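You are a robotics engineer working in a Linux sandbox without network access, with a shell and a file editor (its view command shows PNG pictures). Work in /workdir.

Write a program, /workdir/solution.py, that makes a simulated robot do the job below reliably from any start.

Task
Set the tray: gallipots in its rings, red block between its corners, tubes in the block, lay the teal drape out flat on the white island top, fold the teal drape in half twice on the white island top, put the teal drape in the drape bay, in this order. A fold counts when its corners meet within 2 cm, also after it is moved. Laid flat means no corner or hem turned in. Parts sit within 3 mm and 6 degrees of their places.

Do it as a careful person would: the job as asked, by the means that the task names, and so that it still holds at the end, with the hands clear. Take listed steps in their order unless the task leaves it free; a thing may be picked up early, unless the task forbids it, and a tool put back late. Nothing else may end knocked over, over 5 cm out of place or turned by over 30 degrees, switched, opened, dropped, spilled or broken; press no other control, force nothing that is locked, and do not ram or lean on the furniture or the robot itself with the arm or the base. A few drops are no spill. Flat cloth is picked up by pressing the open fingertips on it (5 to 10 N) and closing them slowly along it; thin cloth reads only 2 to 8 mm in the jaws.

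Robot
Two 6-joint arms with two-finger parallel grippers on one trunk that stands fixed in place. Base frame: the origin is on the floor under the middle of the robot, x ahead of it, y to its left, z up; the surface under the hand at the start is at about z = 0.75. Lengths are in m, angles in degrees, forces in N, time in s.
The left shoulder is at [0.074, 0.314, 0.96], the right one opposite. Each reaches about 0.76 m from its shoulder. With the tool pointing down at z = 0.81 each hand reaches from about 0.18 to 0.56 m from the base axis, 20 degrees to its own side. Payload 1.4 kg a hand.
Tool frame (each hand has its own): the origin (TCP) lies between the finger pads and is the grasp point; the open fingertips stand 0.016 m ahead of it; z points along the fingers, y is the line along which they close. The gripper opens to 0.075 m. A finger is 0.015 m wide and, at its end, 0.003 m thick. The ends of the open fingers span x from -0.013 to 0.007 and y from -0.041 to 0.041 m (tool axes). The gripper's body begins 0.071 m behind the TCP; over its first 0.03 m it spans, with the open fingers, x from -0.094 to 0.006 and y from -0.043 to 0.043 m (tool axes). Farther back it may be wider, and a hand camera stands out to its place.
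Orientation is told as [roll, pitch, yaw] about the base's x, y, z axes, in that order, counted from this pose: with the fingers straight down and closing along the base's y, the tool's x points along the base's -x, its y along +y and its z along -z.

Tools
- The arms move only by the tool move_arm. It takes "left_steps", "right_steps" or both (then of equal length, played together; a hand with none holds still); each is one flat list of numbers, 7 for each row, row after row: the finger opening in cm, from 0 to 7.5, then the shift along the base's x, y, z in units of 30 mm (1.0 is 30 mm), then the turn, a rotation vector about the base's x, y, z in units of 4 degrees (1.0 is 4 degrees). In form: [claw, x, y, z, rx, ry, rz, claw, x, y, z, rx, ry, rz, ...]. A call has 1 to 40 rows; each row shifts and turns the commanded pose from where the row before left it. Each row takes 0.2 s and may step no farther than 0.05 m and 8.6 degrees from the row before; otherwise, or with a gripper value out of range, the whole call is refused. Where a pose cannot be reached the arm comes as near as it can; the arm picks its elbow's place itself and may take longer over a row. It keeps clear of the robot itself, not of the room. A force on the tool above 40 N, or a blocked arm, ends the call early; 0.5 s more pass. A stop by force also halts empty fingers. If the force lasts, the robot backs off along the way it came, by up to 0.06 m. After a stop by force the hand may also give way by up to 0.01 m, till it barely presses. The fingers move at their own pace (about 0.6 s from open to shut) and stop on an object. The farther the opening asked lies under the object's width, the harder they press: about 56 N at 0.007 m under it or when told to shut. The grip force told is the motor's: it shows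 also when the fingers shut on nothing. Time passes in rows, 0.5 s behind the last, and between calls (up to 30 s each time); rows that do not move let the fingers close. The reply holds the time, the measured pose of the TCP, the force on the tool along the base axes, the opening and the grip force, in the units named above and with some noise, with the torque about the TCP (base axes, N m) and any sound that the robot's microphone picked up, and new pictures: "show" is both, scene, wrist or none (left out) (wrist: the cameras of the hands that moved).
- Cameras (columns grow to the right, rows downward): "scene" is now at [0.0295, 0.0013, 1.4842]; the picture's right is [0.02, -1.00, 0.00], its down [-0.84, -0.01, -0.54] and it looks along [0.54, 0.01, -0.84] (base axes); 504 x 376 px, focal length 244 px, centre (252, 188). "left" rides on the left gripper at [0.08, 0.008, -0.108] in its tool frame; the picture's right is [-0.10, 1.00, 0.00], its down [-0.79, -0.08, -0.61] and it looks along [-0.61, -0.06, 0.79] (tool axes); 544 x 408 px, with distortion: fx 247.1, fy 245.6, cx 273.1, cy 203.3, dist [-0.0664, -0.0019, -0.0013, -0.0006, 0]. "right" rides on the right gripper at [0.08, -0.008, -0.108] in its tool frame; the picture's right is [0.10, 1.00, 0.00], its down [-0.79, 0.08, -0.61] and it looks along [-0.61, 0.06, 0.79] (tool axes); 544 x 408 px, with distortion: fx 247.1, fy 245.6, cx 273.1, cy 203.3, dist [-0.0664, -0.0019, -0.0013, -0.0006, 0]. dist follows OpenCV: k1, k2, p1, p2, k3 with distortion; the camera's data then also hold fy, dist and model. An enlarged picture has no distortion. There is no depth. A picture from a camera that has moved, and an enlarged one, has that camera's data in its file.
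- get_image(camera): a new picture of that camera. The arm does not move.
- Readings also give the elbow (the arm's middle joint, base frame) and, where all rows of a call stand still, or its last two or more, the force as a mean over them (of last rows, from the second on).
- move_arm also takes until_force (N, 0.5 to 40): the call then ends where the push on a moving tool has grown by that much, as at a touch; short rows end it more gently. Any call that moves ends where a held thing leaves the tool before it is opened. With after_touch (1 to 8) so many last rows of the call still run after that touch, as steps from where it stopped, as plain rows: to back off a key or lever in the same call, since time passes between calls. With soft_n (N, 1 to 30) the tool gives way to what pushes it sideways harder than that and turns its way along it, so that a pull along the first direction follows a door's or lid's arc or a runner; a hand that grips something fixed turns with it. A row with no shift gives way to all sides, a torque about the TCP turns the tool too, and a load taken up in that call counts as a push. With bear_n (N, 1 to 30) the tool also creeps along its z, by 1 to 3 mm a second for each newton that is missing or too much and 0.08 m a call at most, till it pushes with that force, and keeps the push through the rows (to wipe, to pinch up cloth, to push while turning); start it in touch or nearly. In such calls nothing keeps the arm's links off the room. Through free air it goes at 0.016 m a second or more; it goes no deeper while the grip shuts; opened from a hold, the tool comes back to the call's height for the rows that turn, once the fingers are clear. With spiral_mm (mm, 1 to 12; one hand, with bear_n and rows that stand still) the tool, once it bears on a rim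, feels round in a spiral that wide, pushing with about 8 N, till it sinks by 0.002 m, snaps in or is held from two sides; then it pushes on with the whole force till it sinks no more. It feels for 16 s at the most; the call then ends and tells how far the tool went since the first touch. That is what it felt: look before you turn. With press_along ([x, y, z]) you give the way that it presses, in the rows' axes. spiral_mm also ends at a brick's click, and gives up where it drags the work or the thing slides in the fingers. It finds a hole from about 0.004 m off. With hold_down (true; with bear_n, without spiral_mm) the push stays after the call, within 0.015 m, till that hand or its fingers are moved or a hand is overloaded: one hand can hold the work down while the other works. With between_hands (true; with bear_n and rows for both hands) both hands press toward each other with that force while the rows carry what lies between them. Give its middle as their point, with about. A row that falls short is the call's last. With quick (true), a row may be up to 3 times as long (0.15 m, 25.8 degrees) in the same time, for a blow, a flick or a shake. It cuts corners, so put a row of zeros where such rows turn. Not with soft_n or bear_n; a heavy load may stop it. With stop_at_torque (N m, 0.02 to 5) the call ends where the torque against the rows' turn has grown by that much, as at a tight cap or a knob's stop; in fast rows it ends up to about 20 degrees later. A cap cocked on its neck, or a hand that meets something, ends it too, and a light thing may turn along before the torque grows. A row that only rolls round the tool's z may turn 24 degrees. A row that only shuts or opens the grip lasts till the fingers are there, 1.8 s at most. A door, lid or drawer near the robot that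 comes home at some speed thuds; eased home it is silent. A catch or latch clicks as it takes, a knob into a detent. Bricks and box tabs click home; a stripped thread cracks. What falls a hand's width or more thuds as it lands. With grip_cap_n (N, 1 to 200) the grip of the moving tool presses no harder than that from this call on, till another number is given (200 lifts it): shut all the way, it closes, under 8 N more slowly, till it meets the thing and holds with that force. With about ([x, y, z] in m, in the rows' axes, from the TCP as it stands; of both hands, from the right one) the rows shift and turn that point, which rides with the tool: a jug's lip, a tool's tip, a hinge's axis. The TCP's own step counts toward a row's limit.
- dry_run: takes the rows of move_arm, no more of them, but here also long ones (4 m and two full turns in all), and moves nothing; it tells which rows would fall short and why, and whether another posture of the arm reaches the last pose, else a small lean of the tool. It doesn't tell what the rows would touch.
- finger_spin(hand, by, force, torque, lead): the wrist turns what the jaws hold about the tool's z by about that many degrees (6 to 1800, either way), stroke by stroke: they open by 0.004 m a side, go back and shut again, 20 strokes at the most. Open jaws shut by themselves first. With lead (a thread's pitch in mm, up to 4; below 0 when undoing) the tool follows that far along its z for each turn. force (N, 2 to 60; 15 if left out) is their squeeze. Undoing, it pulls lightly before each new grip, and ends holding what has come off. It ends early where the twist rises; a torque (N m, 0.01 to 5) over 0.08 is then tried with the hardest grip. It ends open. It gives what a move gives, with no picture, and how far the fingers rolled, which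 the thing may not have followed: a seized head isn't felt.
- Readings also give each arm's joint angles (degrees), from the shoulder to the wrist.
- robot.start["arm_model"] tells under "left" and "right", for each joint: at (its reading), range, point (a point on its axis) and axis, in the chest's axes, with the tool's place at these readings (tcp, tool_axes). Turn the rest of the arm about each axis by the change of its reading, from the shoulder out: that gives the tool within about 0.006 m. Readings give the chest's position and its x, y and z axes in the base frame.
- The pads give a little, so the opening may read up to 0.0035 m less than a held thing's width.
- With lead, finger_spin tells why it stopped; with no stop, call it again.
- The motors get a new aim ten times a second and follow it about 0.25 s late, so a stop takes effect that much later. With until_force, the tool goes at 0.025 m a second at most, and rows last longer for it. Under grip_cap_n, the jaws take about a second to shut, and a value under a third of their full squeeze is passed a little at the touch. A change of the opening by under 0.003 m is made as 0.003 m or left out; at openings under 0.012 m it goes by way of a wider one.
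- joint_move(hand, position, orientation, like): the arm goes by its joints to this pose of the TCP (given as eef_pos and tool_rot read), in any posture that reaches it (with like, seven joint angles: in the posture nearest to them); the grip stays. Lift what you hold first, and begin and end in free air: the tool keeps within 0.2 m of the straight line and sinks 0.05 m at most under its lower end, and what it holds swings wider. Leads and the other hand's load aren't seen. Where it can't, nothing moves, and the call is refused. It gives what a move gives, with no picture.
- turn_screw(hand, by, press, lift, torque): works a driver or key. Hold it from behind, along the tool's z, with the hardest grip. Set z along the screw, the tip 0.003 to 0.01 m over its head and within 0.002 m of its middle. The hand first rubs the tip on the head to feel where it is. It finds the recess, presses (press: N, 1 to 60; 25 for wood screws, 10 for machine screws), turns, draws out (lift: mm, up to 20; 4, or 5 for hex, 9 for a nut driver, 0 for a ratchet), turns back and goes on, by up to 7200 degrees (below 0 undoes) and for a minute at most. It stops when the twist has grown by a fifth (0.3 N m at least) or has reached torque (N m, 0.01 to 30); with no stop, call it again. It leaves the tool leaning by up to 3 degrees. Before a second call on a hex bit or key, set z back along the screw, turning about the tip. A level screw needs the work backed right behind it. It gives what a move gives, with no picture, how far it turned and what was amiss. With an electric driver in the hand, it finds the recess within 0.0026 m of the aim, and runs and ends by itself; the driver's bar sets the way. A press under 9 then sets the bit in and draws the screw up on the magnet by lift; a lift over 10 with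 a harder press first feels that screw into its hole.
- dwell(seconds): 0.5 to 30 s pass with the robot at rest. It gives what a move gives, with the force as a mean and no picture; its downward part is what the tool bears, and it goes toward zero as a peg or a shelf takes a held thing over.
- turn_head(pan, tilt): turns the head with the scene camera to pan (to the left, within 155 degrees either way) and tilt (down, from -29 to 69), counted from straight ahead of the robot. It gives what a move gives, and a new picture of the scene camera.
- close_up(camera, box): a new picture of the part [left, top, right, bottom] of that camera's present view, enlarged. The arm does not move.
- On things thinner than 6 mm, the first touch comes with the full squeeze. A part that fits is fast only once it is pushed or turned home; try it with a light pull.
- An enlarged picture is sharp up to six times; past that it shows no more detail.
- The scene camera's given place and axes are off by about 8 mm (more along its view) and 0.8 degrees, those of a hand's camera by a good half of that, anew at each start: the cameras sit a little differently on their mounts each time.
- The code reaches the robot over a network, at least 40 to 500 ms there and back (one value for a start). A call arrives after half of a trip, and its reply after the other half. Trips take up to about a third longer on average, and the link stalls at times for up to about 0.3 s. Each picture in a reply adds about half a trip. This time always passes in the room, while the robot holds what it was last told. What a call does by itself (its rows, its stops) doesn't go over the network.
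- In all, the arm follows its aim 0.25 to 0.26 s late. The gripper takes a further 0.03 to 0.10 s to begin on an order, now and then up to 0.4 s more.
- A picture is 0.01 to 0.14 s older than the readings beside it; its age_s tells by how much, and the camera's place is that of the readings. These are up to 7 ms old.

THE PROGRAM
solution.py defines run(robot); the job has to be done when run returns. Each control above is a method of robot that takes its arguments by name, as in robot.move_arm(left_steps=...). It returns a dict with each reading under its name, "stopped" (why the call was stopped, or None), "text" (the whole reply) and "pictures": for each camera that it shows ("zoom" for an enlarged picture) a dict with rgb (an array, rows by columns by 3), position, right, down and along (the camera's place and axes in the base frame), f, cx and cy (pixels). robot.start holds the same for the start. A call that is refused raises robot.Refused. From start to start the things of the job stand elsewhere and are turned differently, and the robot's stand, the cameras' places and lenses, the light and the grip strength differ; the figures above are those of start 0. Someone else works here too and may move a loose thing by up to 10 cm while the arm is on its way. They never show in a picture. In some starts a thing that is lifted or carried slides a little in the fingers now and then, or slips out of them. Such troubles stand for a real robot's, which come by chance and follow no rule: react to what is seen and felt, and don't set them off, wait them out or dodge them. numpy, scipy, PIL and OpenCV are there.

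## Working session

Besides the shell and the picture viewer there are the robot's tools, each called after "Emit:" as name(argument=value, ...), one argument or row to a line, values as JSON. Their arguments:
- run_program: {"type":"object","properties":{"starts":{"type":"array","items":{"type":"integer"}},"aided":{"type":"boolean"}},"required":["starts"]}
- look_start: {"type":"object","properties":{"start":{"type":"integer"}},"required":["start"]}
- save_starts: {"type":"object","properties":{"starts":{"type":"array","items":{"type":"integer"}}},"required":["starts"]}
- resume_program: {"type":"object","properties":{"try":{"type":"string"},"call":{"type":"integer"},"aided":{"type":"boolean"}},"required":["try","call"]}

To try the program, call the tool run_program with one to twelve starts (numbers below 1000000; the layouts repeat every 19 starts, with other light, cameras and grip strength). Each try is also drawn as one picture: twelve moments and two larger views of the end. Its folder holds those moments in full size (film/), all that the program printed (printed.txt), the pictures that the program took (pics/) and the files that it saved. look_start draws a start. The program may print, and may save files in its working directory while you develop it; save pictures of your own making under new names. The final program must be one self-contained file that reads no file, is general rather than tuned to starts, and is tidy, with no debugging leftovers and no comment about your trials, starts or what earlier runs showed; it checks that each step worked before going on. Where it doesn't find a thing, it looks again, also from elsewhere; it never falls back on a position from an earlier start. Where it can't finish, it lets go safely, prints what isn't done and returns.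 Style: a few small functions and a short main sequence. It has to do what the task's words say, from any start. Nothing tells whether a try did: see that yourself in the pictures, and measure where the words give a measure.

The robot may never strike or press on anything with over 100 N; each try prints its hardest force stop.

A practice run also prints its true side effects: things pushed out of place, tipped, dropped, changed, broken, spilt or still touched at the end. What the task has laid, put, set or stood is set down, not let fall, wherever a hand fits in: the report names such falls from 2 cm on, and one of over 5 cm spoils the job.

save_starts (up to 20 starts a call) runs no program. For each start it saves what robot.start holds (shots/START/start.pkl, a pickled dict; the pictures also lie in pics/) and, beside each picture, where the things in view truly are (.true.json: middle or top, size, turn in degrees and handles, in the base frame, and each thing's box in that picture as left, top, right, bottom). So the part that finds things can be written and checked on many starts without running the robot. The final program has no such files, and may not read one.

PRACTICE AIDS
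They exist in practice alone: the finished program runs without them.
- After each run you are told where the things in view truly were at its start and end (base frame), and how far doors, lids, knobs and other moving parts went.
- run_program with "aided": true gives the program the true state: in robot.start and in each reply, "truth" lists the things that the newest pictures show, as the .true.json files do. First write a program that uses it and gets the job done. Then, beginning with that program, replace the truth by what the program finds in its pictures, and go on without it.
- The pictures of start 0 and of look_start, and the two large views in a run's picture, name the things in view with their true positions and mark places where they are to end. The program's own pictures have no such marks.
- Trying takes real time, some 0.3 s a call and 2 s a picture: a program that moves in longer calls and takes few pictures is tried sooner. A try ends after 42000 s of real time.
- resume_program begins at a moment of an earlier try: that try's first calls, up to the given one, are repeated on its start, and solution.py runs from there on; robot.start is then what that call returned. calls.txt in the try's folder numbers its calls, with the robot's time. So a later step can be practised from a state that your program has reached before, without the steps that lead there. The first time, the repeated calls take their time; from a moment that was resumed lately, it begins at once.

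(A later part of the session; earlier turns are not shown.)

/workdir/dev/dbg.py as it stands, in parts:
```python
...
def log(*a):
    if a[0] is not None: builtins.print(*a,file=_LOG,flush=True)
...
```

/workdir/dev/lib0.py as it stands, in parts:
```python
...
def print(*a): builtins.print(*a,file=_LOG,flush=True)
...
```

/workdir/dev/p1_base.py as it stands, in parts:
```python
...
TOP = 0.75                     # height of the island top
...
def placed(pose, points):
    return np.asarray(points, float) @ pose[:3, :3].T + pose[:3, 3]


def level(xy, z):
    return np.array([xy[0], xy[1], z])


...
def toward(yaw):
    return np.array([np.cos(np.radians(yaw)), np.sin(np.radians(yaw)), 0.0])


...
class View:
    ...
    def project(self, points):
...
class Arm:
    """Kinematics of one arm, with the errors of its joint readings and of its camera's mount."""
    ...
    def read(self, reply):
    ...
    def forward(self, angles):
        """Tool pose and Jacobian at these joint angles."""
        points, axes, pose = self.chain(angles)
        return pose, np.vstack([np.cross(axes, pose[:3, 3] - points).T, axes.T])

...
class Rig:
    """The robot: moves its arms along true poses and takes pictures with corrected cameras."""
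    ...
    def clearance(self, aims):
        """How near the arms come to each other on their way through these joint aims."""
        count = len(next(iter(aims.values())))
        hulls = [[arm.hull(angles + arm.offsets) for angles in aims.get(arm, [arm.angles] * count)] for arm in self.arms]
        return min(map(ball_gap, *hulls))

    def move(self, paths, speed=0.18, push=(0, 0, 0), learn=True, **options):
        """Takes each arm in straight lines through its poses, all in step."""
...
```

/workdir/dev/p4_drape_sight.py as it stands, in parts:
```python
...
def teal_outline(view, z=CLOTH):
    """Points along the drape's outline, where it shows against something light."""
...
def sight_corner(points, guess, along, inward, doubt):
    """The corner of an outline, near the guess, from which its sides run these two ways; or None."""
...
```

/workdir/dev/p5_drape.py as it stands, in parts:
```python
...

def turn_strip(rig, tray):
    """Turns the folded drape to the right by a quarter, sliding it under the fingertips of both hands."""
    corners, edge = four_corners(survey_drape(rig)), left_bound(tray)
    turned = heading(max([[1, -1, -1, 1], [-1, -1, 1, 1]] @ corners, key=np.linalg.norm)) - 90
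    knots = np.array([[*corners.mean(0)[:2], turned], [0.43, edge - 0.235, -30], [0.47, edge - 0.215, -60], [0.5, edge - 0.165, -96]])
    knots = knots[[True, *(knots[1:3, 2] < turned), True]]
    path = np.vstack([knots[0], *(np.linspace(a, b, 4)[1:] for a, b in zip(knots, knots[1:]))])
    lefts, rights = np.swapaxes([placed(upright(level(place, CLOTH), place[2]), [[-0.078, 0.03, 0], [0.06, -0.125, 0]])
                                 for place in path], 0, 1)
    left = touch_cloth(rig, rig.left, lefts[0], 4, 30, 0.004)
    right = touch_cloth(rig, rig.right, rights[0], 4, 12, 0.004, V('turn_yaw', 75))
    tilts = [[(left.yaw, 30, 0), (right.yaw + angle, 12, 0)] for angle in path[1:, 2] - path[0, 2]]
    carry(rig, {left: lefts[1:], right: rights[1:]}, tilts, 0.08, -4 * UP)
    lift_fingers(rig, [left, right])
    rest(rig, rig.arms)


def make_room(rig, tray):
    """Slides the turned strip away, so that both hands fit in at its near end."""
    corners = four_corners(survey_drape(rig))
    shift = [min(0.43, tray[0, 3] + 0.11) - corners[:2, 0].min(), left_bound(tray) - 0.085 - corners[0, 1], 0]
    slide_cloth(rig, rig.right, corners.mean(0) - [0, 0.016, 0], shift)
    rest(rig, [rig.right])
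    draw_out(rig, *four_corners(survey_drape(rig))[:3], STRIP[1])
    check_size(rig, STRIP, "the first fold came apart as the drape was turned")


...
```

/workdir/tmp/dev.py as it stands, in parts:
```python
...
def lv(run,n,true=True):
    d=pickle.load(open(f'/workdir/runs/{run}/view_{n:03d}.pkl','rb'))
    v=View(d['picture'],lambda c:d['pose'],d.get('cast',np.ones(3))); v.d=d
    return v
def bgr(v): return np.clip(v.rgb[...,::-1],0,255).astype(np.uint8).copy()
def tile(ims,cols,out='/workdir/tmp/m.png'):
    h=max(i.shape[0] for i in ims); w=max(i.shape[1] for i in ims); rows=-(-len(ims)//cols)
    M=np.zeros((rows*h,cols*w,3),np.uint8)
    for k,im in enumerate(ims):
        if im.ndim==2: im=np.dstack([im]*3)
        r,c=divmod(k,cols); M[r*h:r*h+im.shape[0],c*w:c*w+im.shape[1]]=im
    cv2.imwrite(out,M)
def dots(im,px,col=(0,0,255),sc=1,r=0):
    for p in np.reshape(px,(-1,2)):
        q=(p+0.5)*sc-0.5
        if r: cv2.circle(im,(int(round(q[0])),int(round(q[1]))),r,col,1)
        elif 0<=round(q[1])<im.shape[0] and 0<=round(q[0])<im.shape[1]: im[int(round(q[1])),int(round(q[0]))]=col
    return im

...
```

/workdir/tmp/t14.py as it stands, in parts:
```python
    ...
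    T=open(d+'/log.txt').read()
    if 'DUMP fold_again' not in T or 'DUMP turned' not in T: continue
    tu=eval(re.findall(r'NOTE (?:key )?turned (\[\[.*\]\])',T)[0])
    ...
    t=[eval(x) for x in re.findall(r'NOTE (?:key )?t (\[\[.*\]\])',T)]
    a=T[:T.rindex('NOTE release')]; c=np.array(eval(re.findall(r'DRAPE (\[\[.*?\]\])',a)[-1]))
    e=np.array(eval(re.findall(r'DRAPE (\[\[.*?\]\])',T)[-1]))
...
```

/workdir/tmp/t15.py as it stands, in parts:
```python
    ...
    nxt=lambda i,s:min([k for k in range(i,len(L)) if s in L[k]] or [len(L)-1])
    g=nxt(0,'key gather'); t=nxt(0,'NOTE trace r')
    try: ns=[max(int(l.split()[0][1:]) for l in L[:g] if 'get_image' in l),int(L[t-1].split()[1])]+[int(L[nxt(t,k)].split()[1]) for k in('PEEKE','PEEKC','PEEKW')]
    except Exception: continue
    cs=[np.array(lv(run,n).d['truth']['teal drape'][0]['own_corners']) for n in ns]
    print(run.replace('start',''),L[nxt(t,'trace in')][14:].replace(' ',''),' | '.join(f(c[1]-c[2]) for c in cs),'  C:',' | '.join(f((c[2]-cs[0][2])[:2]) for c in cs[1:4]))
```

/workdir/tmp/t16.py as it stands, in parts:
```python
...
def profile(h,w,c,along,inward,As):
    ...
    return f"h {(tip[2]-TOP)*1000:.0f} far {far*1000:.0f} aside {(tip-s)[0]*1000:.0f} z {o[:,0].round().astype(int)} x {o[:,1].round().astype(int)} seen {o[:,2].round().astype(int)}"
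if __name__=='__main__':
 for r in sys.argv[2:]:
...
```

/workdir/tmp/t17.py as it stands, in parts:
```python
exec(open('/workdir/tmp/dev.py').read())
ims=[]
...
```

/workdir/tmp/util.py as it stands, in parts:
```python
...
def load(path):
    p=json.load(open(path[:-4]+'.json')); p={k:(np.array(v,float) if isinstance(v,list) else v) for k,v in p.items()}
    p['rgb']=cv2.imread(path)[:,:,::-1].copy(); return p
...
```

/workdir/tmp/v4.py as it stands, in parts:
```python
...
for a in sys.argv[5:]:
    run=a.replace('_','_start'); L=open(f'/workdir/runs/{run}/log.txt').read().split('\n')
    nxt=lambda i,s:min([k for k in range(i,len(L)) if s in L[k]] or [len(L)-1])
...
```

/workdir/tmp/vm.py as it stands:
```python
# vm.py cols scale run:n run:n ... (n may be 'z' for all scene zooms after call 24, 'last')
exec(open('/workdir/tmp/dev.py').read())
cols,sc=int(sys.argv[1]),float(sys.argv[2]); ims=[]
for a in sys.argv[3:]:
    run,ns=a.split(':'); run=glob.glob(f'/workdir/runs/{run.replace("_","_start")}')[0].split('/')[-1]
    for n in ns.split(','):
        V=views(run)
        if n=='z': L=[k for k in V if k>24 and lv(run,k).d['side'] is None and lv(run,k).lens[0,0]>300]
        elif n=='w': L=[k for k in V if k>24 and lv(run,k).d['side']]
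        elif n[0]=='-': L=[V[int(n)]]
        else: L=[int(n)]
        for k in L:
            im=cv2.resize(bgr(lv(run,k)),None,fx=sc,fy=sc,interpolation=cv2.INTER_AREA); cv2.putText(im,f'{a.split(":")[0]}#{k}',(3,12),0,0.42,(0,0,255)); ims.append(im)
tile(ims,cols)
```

View /workdir/tmp/m.png

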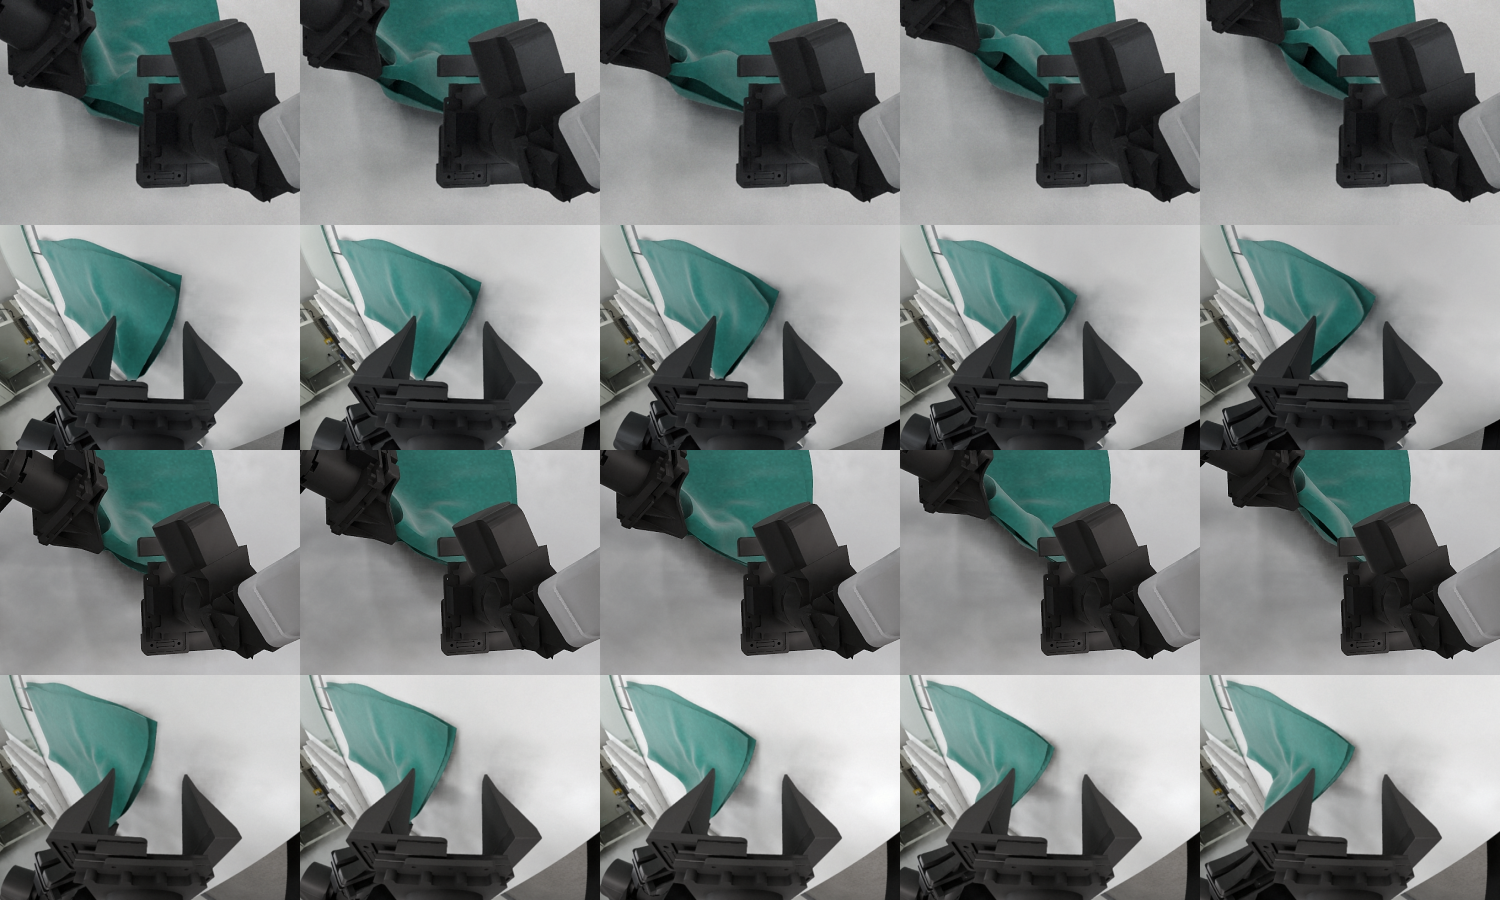

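```bash
cd /workdir && cat > tmp/t18.py <<'EOF'
import sys; A=sys.argv[1:]; sys.argv=['','r']; __name__='x'; exec(open('/workdir/tmp/t16.py').read())
for r in A:
  for d in sorted(glob.glob(f'/workdir/runs/{r}*')):
    run=d.split('/')[-1]
    for l in [l for l in open(d+'/log.txt') if 'key S' in l]:
        n=int(l.split()[4]); h,w=lv(run,n),lv(run,n+1); al=toward(90); P=teal_outline(w); P=P[P[:,0]<0.55]; s=P[(P@(al+toward(0))).argmin()]
        tip=placed(w.d['arms'][0],[0,0,0.016]); far=(tip-s)@al
        o=profile(h,w,s,al,toward(0),far-np.array([0.03,0.045,0.06,0.08,0.1]))*1000
        print(run,l.split()[3],f"h {(tip[2]-TOP)*1000:.0f} far {far*1000:.0f} aside {(tip-s)[0]*1000:.0f} z {o[:,0].round().astype(int)} x {o[:,1].round().astype(int)} seen {o[:,2].round().astype(int)}")
EOF
python3 tmp/t18.py 107 108; python3 tmp/vm.py 3 0.9 107_76:131,137,140 108_82:126,132,135
```

```text
107_start76 0 h 50 far 171 aside 47 z [0 0 0 0 0] x [43 36 29 67 80] seen [20 15 10  5  1]
107_start76 1 h 59 far 170 aside 67 z [0 0 0 0 0] x [63 57 51 53 81] seen [40 35 28 21 13]
107_start76 2 h 53 far 170 aside 74 z [0 0 0 0 0] x [66 61 56 49 67] seen [46 40 35 24 17]
107_start76 3 h 76 far 155 aside 88 z [0 0 0 0 0] x [81 73 67 59 79] seen [55 46 38 28 17]
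107_start76 4 h 83 far 147 aside 91 z [0 0 0 0 0] x [83 74 65 63 77] seen [54 46 37 25 14]
108_start82 0 h 53 far 161 aside 34 z [0 0 0 0 0] x [ 46  33  26  41 108] seen [28 22 16  8  3]
108_start82 1 h 57 far 163 aside 48 z [0 0 0 0 0] x [ 66  54  42  42 104] seen [43 35 29 19 12]
108_start82 2 h 54 far 160 aside 60 z [0 0 0 0 0] x [76 63 51 38 42] seen [49 40 33 23 14]
108_start82 3 h 73 far 142 aside 75 z [0 0 0 0 0] x [104  82  62  81 102] seen [54 45 36 23 12]
108_start82 4 h 86 far 132 aside 76 z [0 0 0 0 0] x [ 93  75  80  41 107] seen [53 44 33 20  8]
```

View /workdir/tmp/m.png

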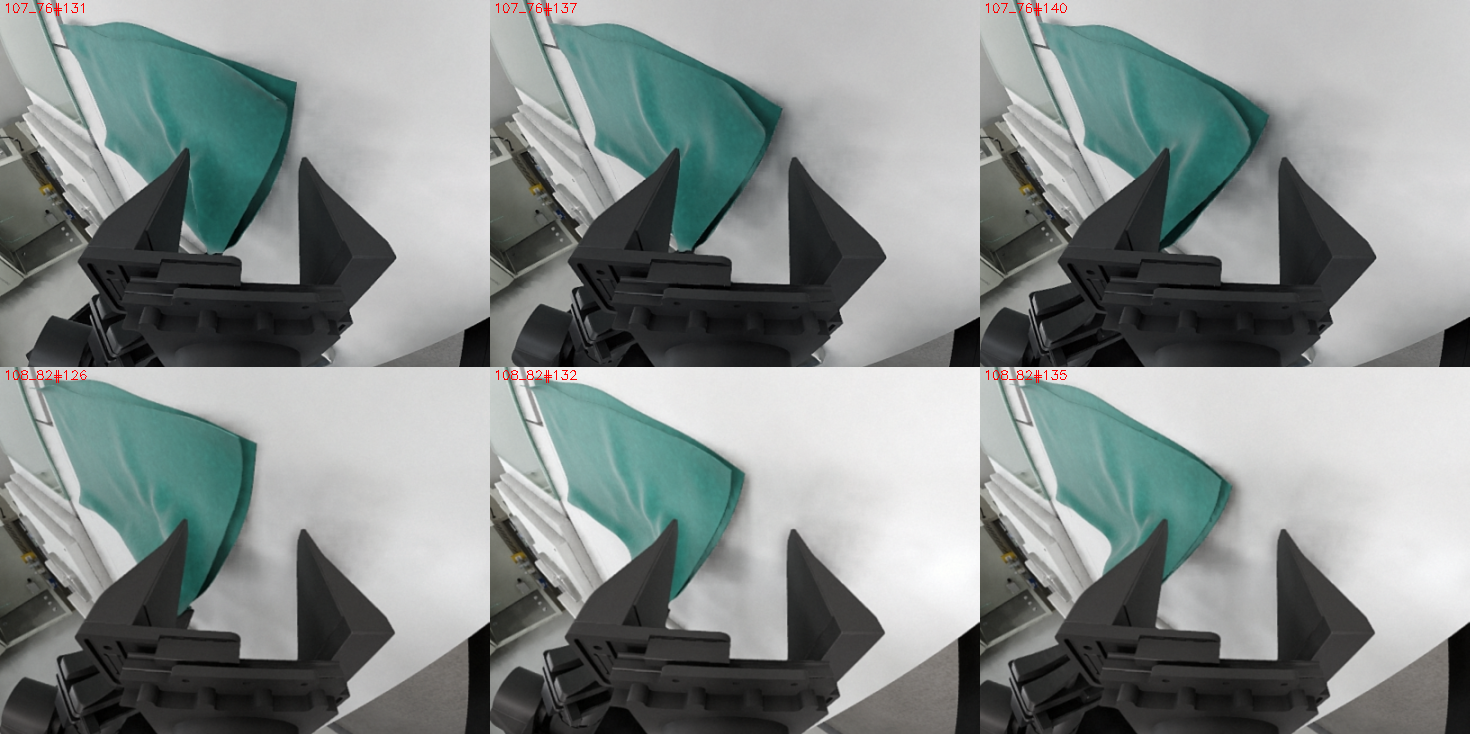

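```bash
cd /workdir && cat > tmp/v5.py <<'EOF'
# v5.py k cols scale runs: k-th PEEKF picture with the sighted corner
exec(open('/workdir/tmp/dev.py').read())
import re
ims=[]; k,cols,sc=int(sys.argv[1]),int(sys.argv[2]),float(sys.argv[3])
for a in sys.argv[4:]:
    run=a.replace('_','_start'); T=open(f'/workdir/runs/{run}/log.txt').read()
    n=int(re.findall(r'PEEKF (\d+)',T)[k]); v=lv(run,n); im=bgr(v)
    tip=placed(v.d['tool'],[0,0,0.016]); dots(im,v.project(level(tip,TOP)+[0.02+0.014+0.012,-0.019,0]),r=5)
    print(a,re.findall(r'NOTE release (.*)',T)[-1].split('), (')[k][:60],re.findall(r'key again (.*)',T)[k])
    im=cv2.resize(im,None,fx=sc,fy=sc,interpolation=cv2.INTER_AREA); cv2.putText(im,f'{a}#{n}',(3,12),0,0.42,(0,0,255)); ims.append(im)
tile(ims,cols)
EOF
python3 tmp/v5.py 1 3 0.9 106_79 106_91 106_85 106_88 106_89 106_90 106_93 106_84 106_86
```

```text
Traceback (most recent call last):
  File "/workdir/tmp/v5.py", line 9, in <module>
    print(a,re.findall(r'NOTE release (.*)',T)[-1].split('), (')[k][:60],re.findall(r'key again (.*)',T)[k])
            ~~~~~~~~~~~~~~~~~~~~~~~~~~~~~~~~~~~~~~~~~~~~~~~~~~~~^^^
IndexError: list index out of range
```

View /workdir/tmp/m.png

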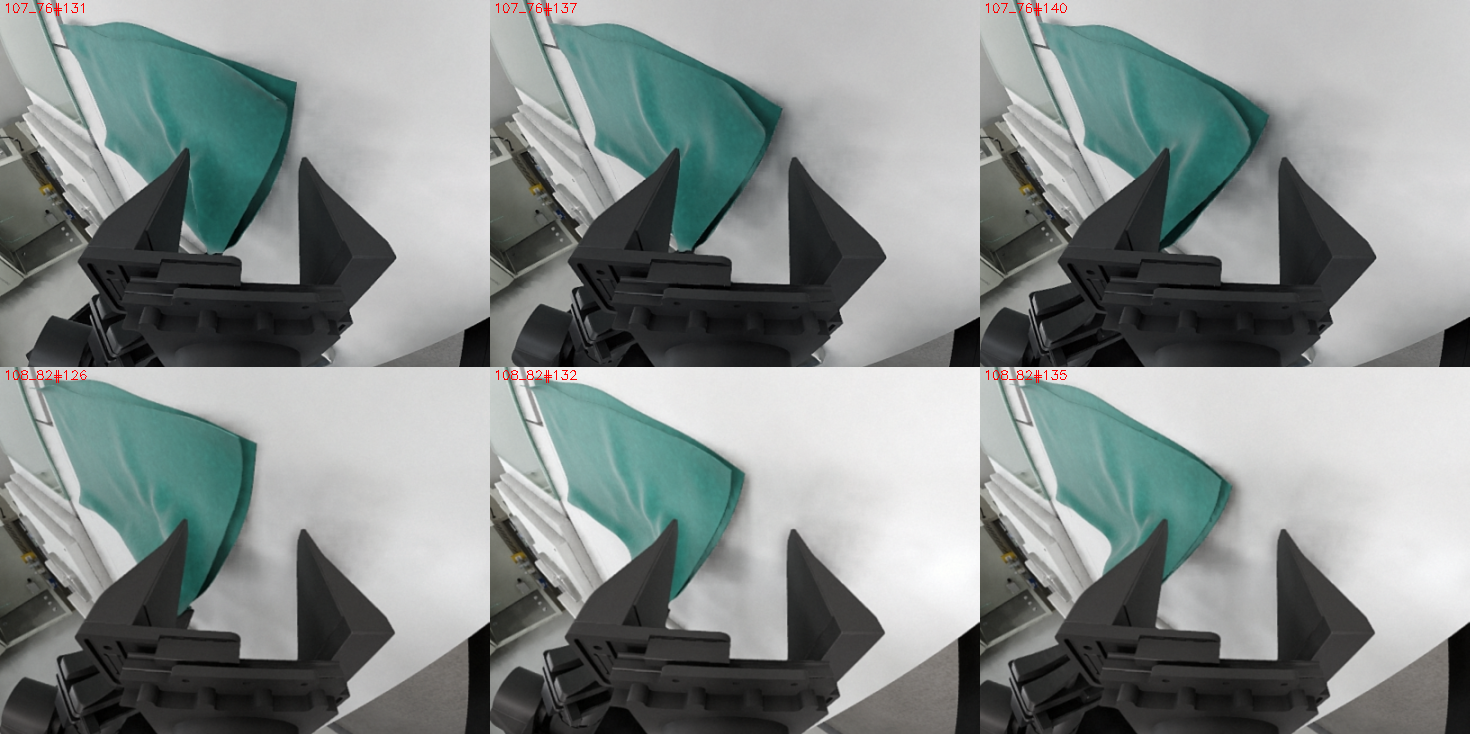

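```bash
cd /workdir && sed -i '/print(a,re.findall/d' tmp/v5.py && python3 tmp/v5.py 1 3 0.9 106_79 106_91 106_85 106_88 106_89 106_90 106_93 106_84 106_86
```

```text
(no output)
```

View /workdir/tmp/m.png

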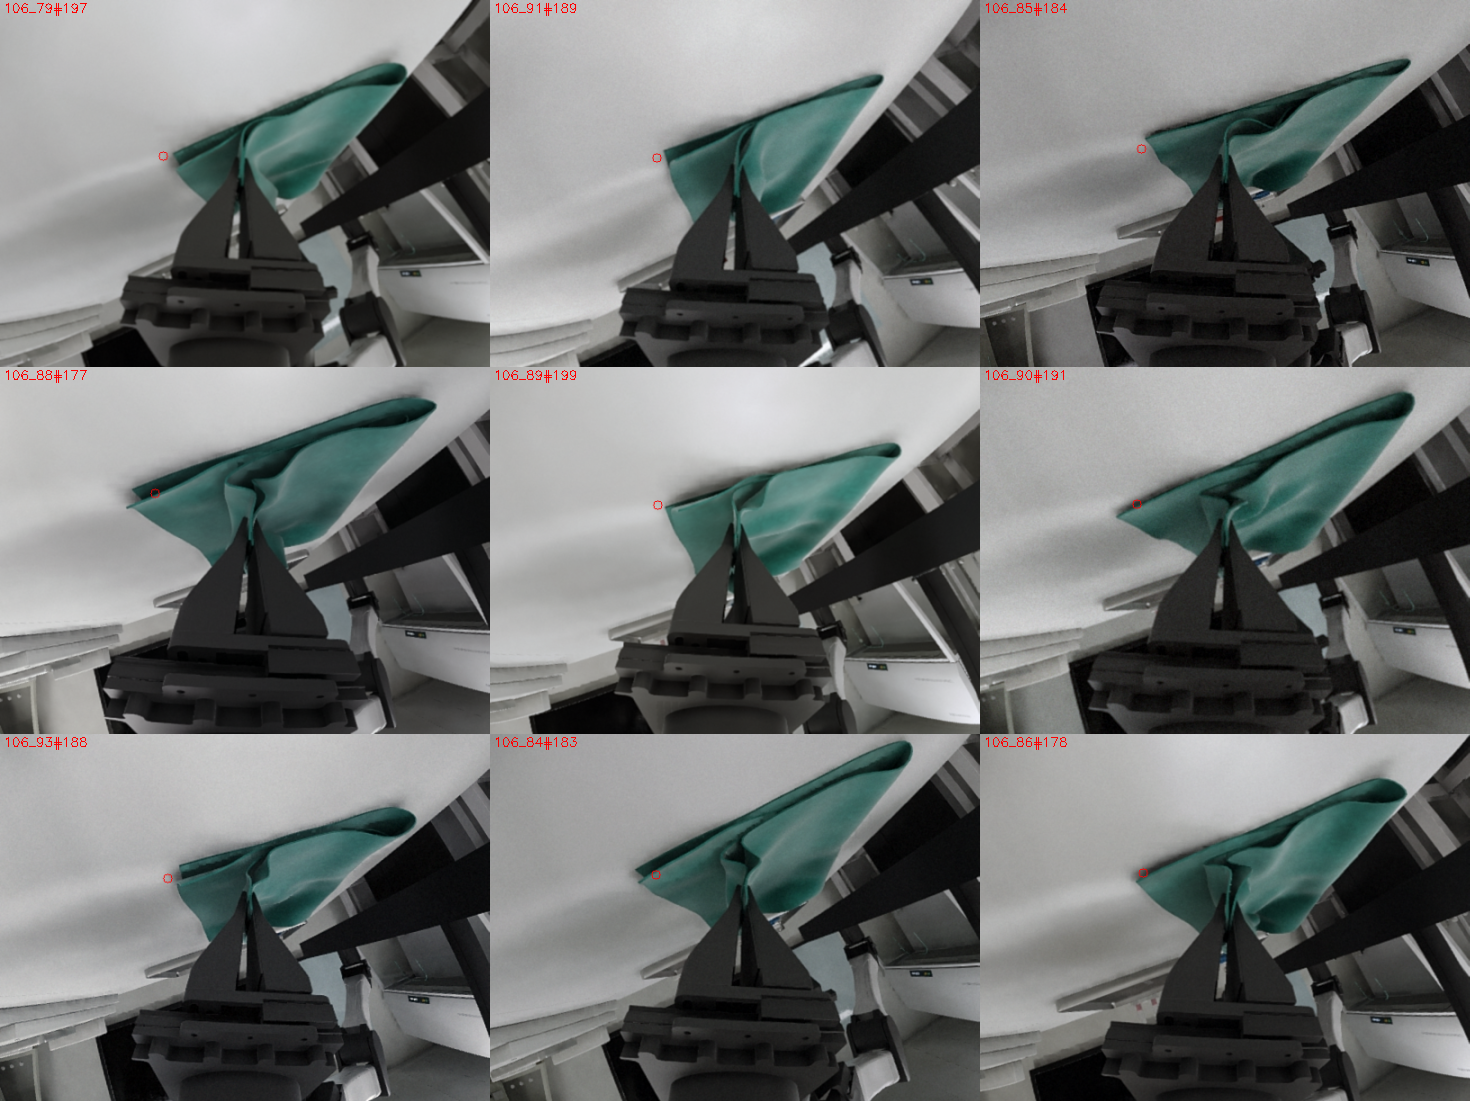

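```bash
cd /workdir && cat > tmp/t19.py <<'EOF'
# corner C in the right tool's frame
exec(open('/workdir/tmp/dev.py').read())
import re
f=lambda v:','.join(str(int(round(x*1000))) for x in v)
for r in sys.argv[1:]:
  for d in sorted(glob.glob(f'/workdir/runs/{r}*')):
    T=open(d+'/log.txt').read(); L=T.split('\n'); run=d.split('/')[-1]
    if 'DUMP fold_again' not in T: continue
    nxt=lambda i,s:min([k for k in range(i,len(L)) if s in L[k]] or [len(L)-1])
    t=max(k for k in range(len(L)) if 'NOTE trace r' in L[k]); num=lambda i:int(L[i].split()[0][1:])
    C=lambda v:np.array(v.d['truth']['teal drape'][0]['own_corners'])
    v=lv(run,num(nxt(t,'get_image'))); c=np.r_[eval(L[t][L[t].index('['):]),752]/1000
    s=sight_corner(teal_outline(v),c,toward(90),toward(0),0.05); off=(c if s is None else s)-C(v)[2]; off[2]=0
    def rel(v,off):
        tool=v.d['arms'][1]; return placed(np.linalg.inv(tool),C(v)[2]+off)-[0,0,0.016]
    o=[f(rel(lv(run,n),off)) for n in (int(L[nxt(t,'PEEKW')].split()[1]),int(L[nxt(nxt(t,'trace l'),'PEEKW')].split()[1]))]
    vc=lv(run,int(L[nxt(t,'PEEKC')].split()[1])); low=min([placed(vc.d['tool'],[0,y,0.016]) for y in (0.0405,-0.0405)],key=lambda p:p[2])
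    fr=re.findall(r'NOTE free right \(\[.*?\], (\[.*?\])\)',T)[-1]; off2=np.r_[eval(fr),0]/1000
    v=lv(run,int(re.findall(r'PEEKF (\d+)',T)[1])); e=np.array(eval(re.findall(r'DRAPE (\[\[.*?\]\])',T[:T.index('DUMP fold_again')])[-1]))
    print(run.replace('start',''),L[t][13:21],'off',f(off[:2]),'head',f((c-C(lv(run,num(nxt(t,'get_image'))))[2])[:2]),'finger',f((low-C(vc)[2]-off)[:2]),'|',*o,'| off',f(off2[:2]),f(rel(v,off2)),'end C-D',e[2,:2]-e[3,:2])
EOF
python3 tmp/t19.py 105 106
```

```text
105_76 (24, 54) off -1,-7 head 9,5 finger 21,27 | 11,0,-30 7,0,-36 | off -9,-37 36,8,-48 end C-D [ 12 -20]
105_77 (6, 54)  off -7,-14 head 9,-15 finger 19,24 | 20,-1,-27 14,-3,-37 | off -2,-17 12,-3,-41 end C-D [-1 -7]
105_78 (36, 54) off 9,-7 head 14,5 finger 25,30 | 7,1,-37 5,2,-37 | off 18,-5 0,-4,-41 end C-D [ 2 -4]
105_80 (18, 54) off -1,-4 head 4,6 finger 29,31 | 20,-2,-35 12,-3,-39 | off 2,2 5,-1,-37 end C-D [-2 -8]
105_81 (24, 54) off -4,-10 head 4,0 finger 25,31 | 12,0,-37 5,-1,-39 | off -1,-9 4,-1,-40 end C-D [-7 -8]
105_83 (18, 54) off -14,-14 head -7,-2 finger 26,31 | 15,0,-33 9,2,-36 | off -13,-8 4,2,-32 end C-D [-3 -7]
105_84 (6, 54)  off 2,-5 head 4,6 finger 27,32 | 16,0,-36 9,-2,-34 | off 5,-2 6,-2,-37 end C-D [ 3 -4]
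105_85 (36, 54) off -2,-12 head 6,-1 finger 19,39 | 22,1,-34 19,-1,-39 | off -6,-19 25,9,-36 end C-D [-9 -9]
105_87 (12, 54) off -2,-7 head 8,0 finger 21,31 | 15,1,-29 12,3,-33 | off 0,-12 17,3,-38 end C-D [ -5 -12]
106_79 (24, 54) off -28,3 head -15,9 finger 21,37 | 8,1,-35 3,6,-39 | off -21,-5 11,4,-41 end C-D [-5  1]
106_82 (24, 54) off -7,-9 head -3,1 finger 22,35 | 11,2,-34 10,0,-35 | off -3,-20 13,1,-48 end C-D [0 2]
106_84 (36, 54) off -4,-3 head 3,5 finger 20,36 | 17,3,-33 21,3,-32 | off -1,-14 23,5,-43 end C-D [-6 -6]
106_85 (24, 54) off -3,-12 head 8,-1 finger 22,29 | 13,1,-34 7,0,-38 | off -5,-14 9,6,-40 end C-D [  2 -11]
106_86 (24, 54) off -20,-10 head -4,-1 finger 24,38 | 15,4,-39 14,7,-38 | off -15,-12 16,6,-37 end C-D [5 2]
106_88 (42, 54) off -6,-3 head -2,7 finger 20,30 | 12,2,-36 15,3,-35 | off -3,-6 13,5,-43 end C-D [-10  -4]
106_89 (24, 54) off -14,-5 head 4,0 finger 20,37 | 18,2,-35 13,7,-35 | off -7,-14 25,4,-41 end C-D [ -6 -21]
106_90 (24, 48) off -12,4 head 0,9 finger 21,31 | 13,4,-35 16,5,-34 | off -13,-4 20,8,-39 end C-D [ -6 -16]
106_91 (24, 48) off -15,-7 head -9,3 finger 23,33 | 12,2,-38 9,3,-41 | off -12,-5 8,1,-38 end C-D [0 6]
106_93 (36, 54) off 4,-1 head 7,8 finger 18,37 | 18,0,-36 20,2,-35 | off 8,-2 16,1,-43 end C-D [ -2 -17]
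```

```bash
cd /workdir && grep -n "close_up.*scene\|DUMP\|key lip\|key draw" runs/106_start92/log.txt | cut -c1-40 | tail -14; python3 tmp/vm.py 4 0.7 106_92:z
```

```text
83:#64 close_up t=None {'camera': 'scene
127:#95 close_up t=None {'camera': 'scen
128:NOTE key lip 299
141:#104 close_up t=None {'camera': 'sce
143:#106 close_up t=None {'camera': 'sce
148:DUMP fold_once at call 106
150:#108 close_up t=None {'camera': 'sce
164:DUMP turned at call 118
166:#120 close_up t=None {'camera': 'sce
174:#128 close_up t=None {'camera': 'sce
175:NOTE key draw 69
183:#136 close_up t=None {'camera': 'sce
186:#138 close_up t=None {'camera': 'sce
197:#148 close_up t=None {'camera': 'sce
```

View /workdir/tmp/m.png

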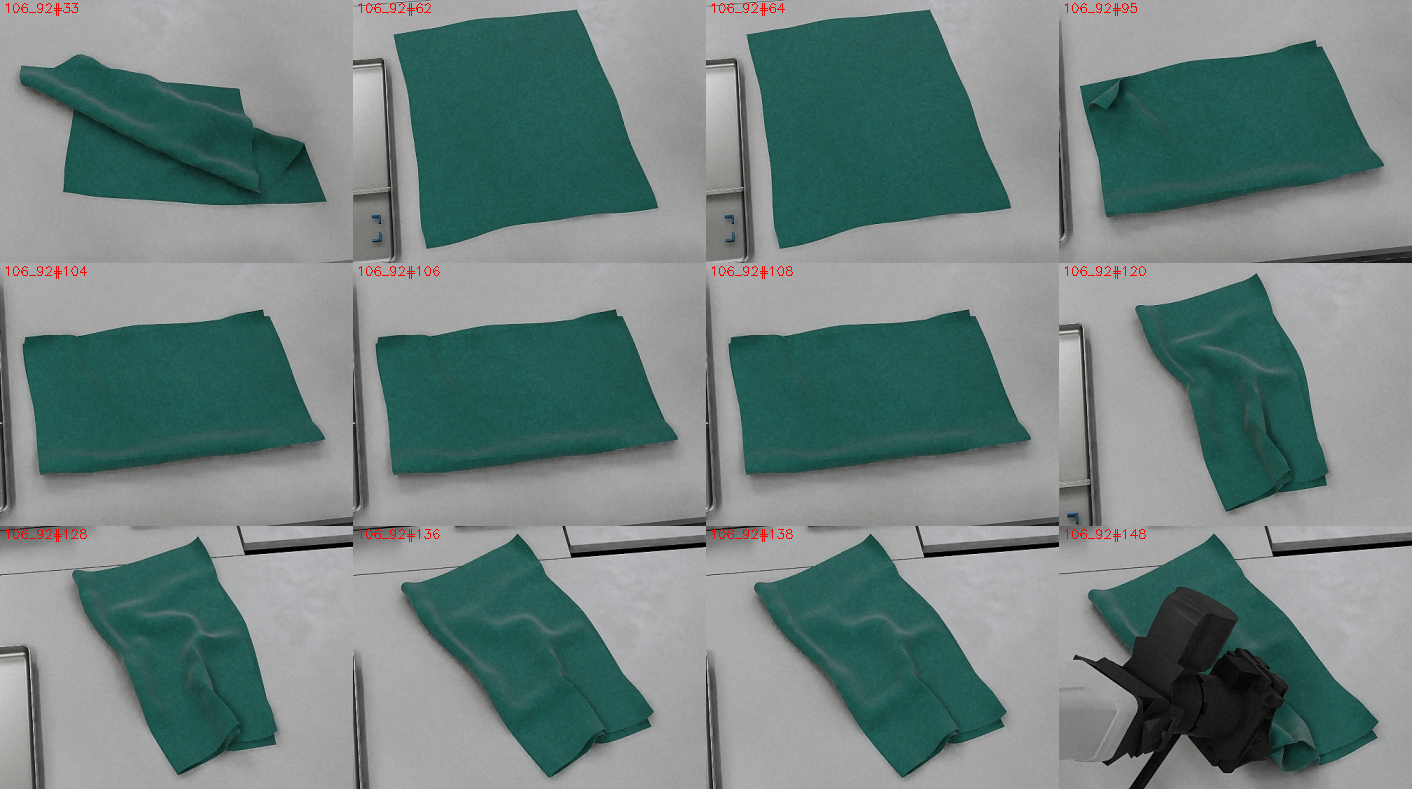

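```bash
cd /workdir && cat tmp/dev.py | head -30; cat > tmp/t20.py <<'EOF'
exec(open('/workdir/tmp/dev.py').read())
import copy
def mock(run,name):
    st=pickle.load(open(f'/workdir/runs/{run}/{name}.pkl','rb')); rig=Rig.__new__(Rig); rig.arms=[]
    for d in st['arms']:
        a=Arm.__new__(Arm); a.__dict__.update(d); rig.arms.append(a)
    rig.left,rig.right=rig.arms; rig.gaps=[]
    def play(aims,openings=None,**k):
        rig.gaps.append(rig.clearance(aims))
        for a in aims: a.angles=a.aim=a.goal; a.told=a.forward(a.angles)[0]
    rig.play=play; rig.feel_top=lambda arm,pose,force: rig.move({arm:[pose]})
    return rig,st['tray'],st['n']
if __name__=='__main__':
  src=open('/workdir/dev/p5_drape.py').read(); src=src[src.index('def turn_strip'):src.index('def make_room')]
  for run in ('106_start92','106_start85','106_start82','106_start86','106_start88'):
    o=[]
    for pt in ('0.06, -0.125','0.03, -0.135','0.0, -0.14','-0.03, -0.145'):
        rig,tray,n=mock(run,'fold_once'); P=teal_outline(lv(run,n)); survey_drape=lambda rig:P
        exec(src.replace('0.06, -0.125',pt))
        try: turn_strip(rig,tray); o.append(round(min(rig.gaps)*1000))
        except Failed as e: o.append(str(e))
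    print(run,o)
EOF
python3 tmp/t20.py
```

```text
import sys,glob,pickle,numpy as np,cv2
np.set_printoptions(precision=4,suppress=True,linewidth=200)
src=''.join(open(f).read() for f in sorted(glob.glob('/workdir/dev/p[0-9]_*.py')))
exec(compile(src,'sol','exec'),globals())
def lv(run,n,true=True):
    d=pickle.load(open(f'/workdir/runs/{run}/view_{n:03d}.pkl','rb'))
    v=View(d['picture'],lambda c:d['pose'],d.get('cast',np.ones(3))); v.d=d
    return v
def bgr(v): return np.clip(v.rgb[...,::-1],0,255).astype(np.uint8).copy()
def tile(ims,cols,out='/workdir/tmp/m.png'):
    h=max(i.shape[0] for i in ims); w=max(i.shape[1] for i in ims); rows=-(-len(ims)//cols)
    M=np.zeros((rows*h,cols*w,3),np.uint8)
    for k,im in enumerate(ims):
        if im.ndim==2: im=np.dstack([im]*3)
        r,c=divmod(k,cols); M[r*h:r*h+im.shape[0],c*w:c*w+im.shape[1]]=im
    cv2.imwrite(out,M)
def dots(im,px,col=(0,0,255),sc=1,r=0):
    for p in np.reshape(px,(-1,2)):
        q=(p+0.5)*sc-0.5
        if r: cv2.circle(im,(int(round(q[0])),int(round(q[1]))),r,col,1)
        elif 0<=round(q[1])<im.shape[0] and 0<=round(q[0])<im.shape[1]: im[int(round(q[1])),int(round(q[0]))]=col
    return im

def mkarm(d):
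    d=dict(obstacles=np.zeros((0,4)))|d
    a=Arm.__new__(Arm); a.__dict__.update(d); return a
def arm_of(v): return mkarm(v.d['state'][0 if v.d['side']=='left' else 1])
def views(run): return sorted(int(f.split('_')[-1][:-4]) for f in glob.glob(f'/workdir/runs/{run}/view_*.pkl'))Traceback (most recent call last):
  File "/workdir/tmp/t20.py", line 20, in <module>
    try: turn_strip(rig,tray); o.append(round(min(rig.gaps)*1000))
         ~~~~~~~~~~^^^^^^^^^^
  File "<string>", line 11, in turn_strip
NameError: name 'V' is not defined
```

```bash
cd /workdir && sed -i 's/^import copy/V=lambda n,d:d; log=lambda *a:None/' tmp/t20.py && python3 tmp/t20.py
```

```text
106_start92 [57, 48, 40, 40]
106_start85 [67, 49, 44, 45]
106_start82 [67, 50, 45, 41]
106_start86 [50, 53, 42, 39]
106_start88 [77, 62, 51, 43]
```

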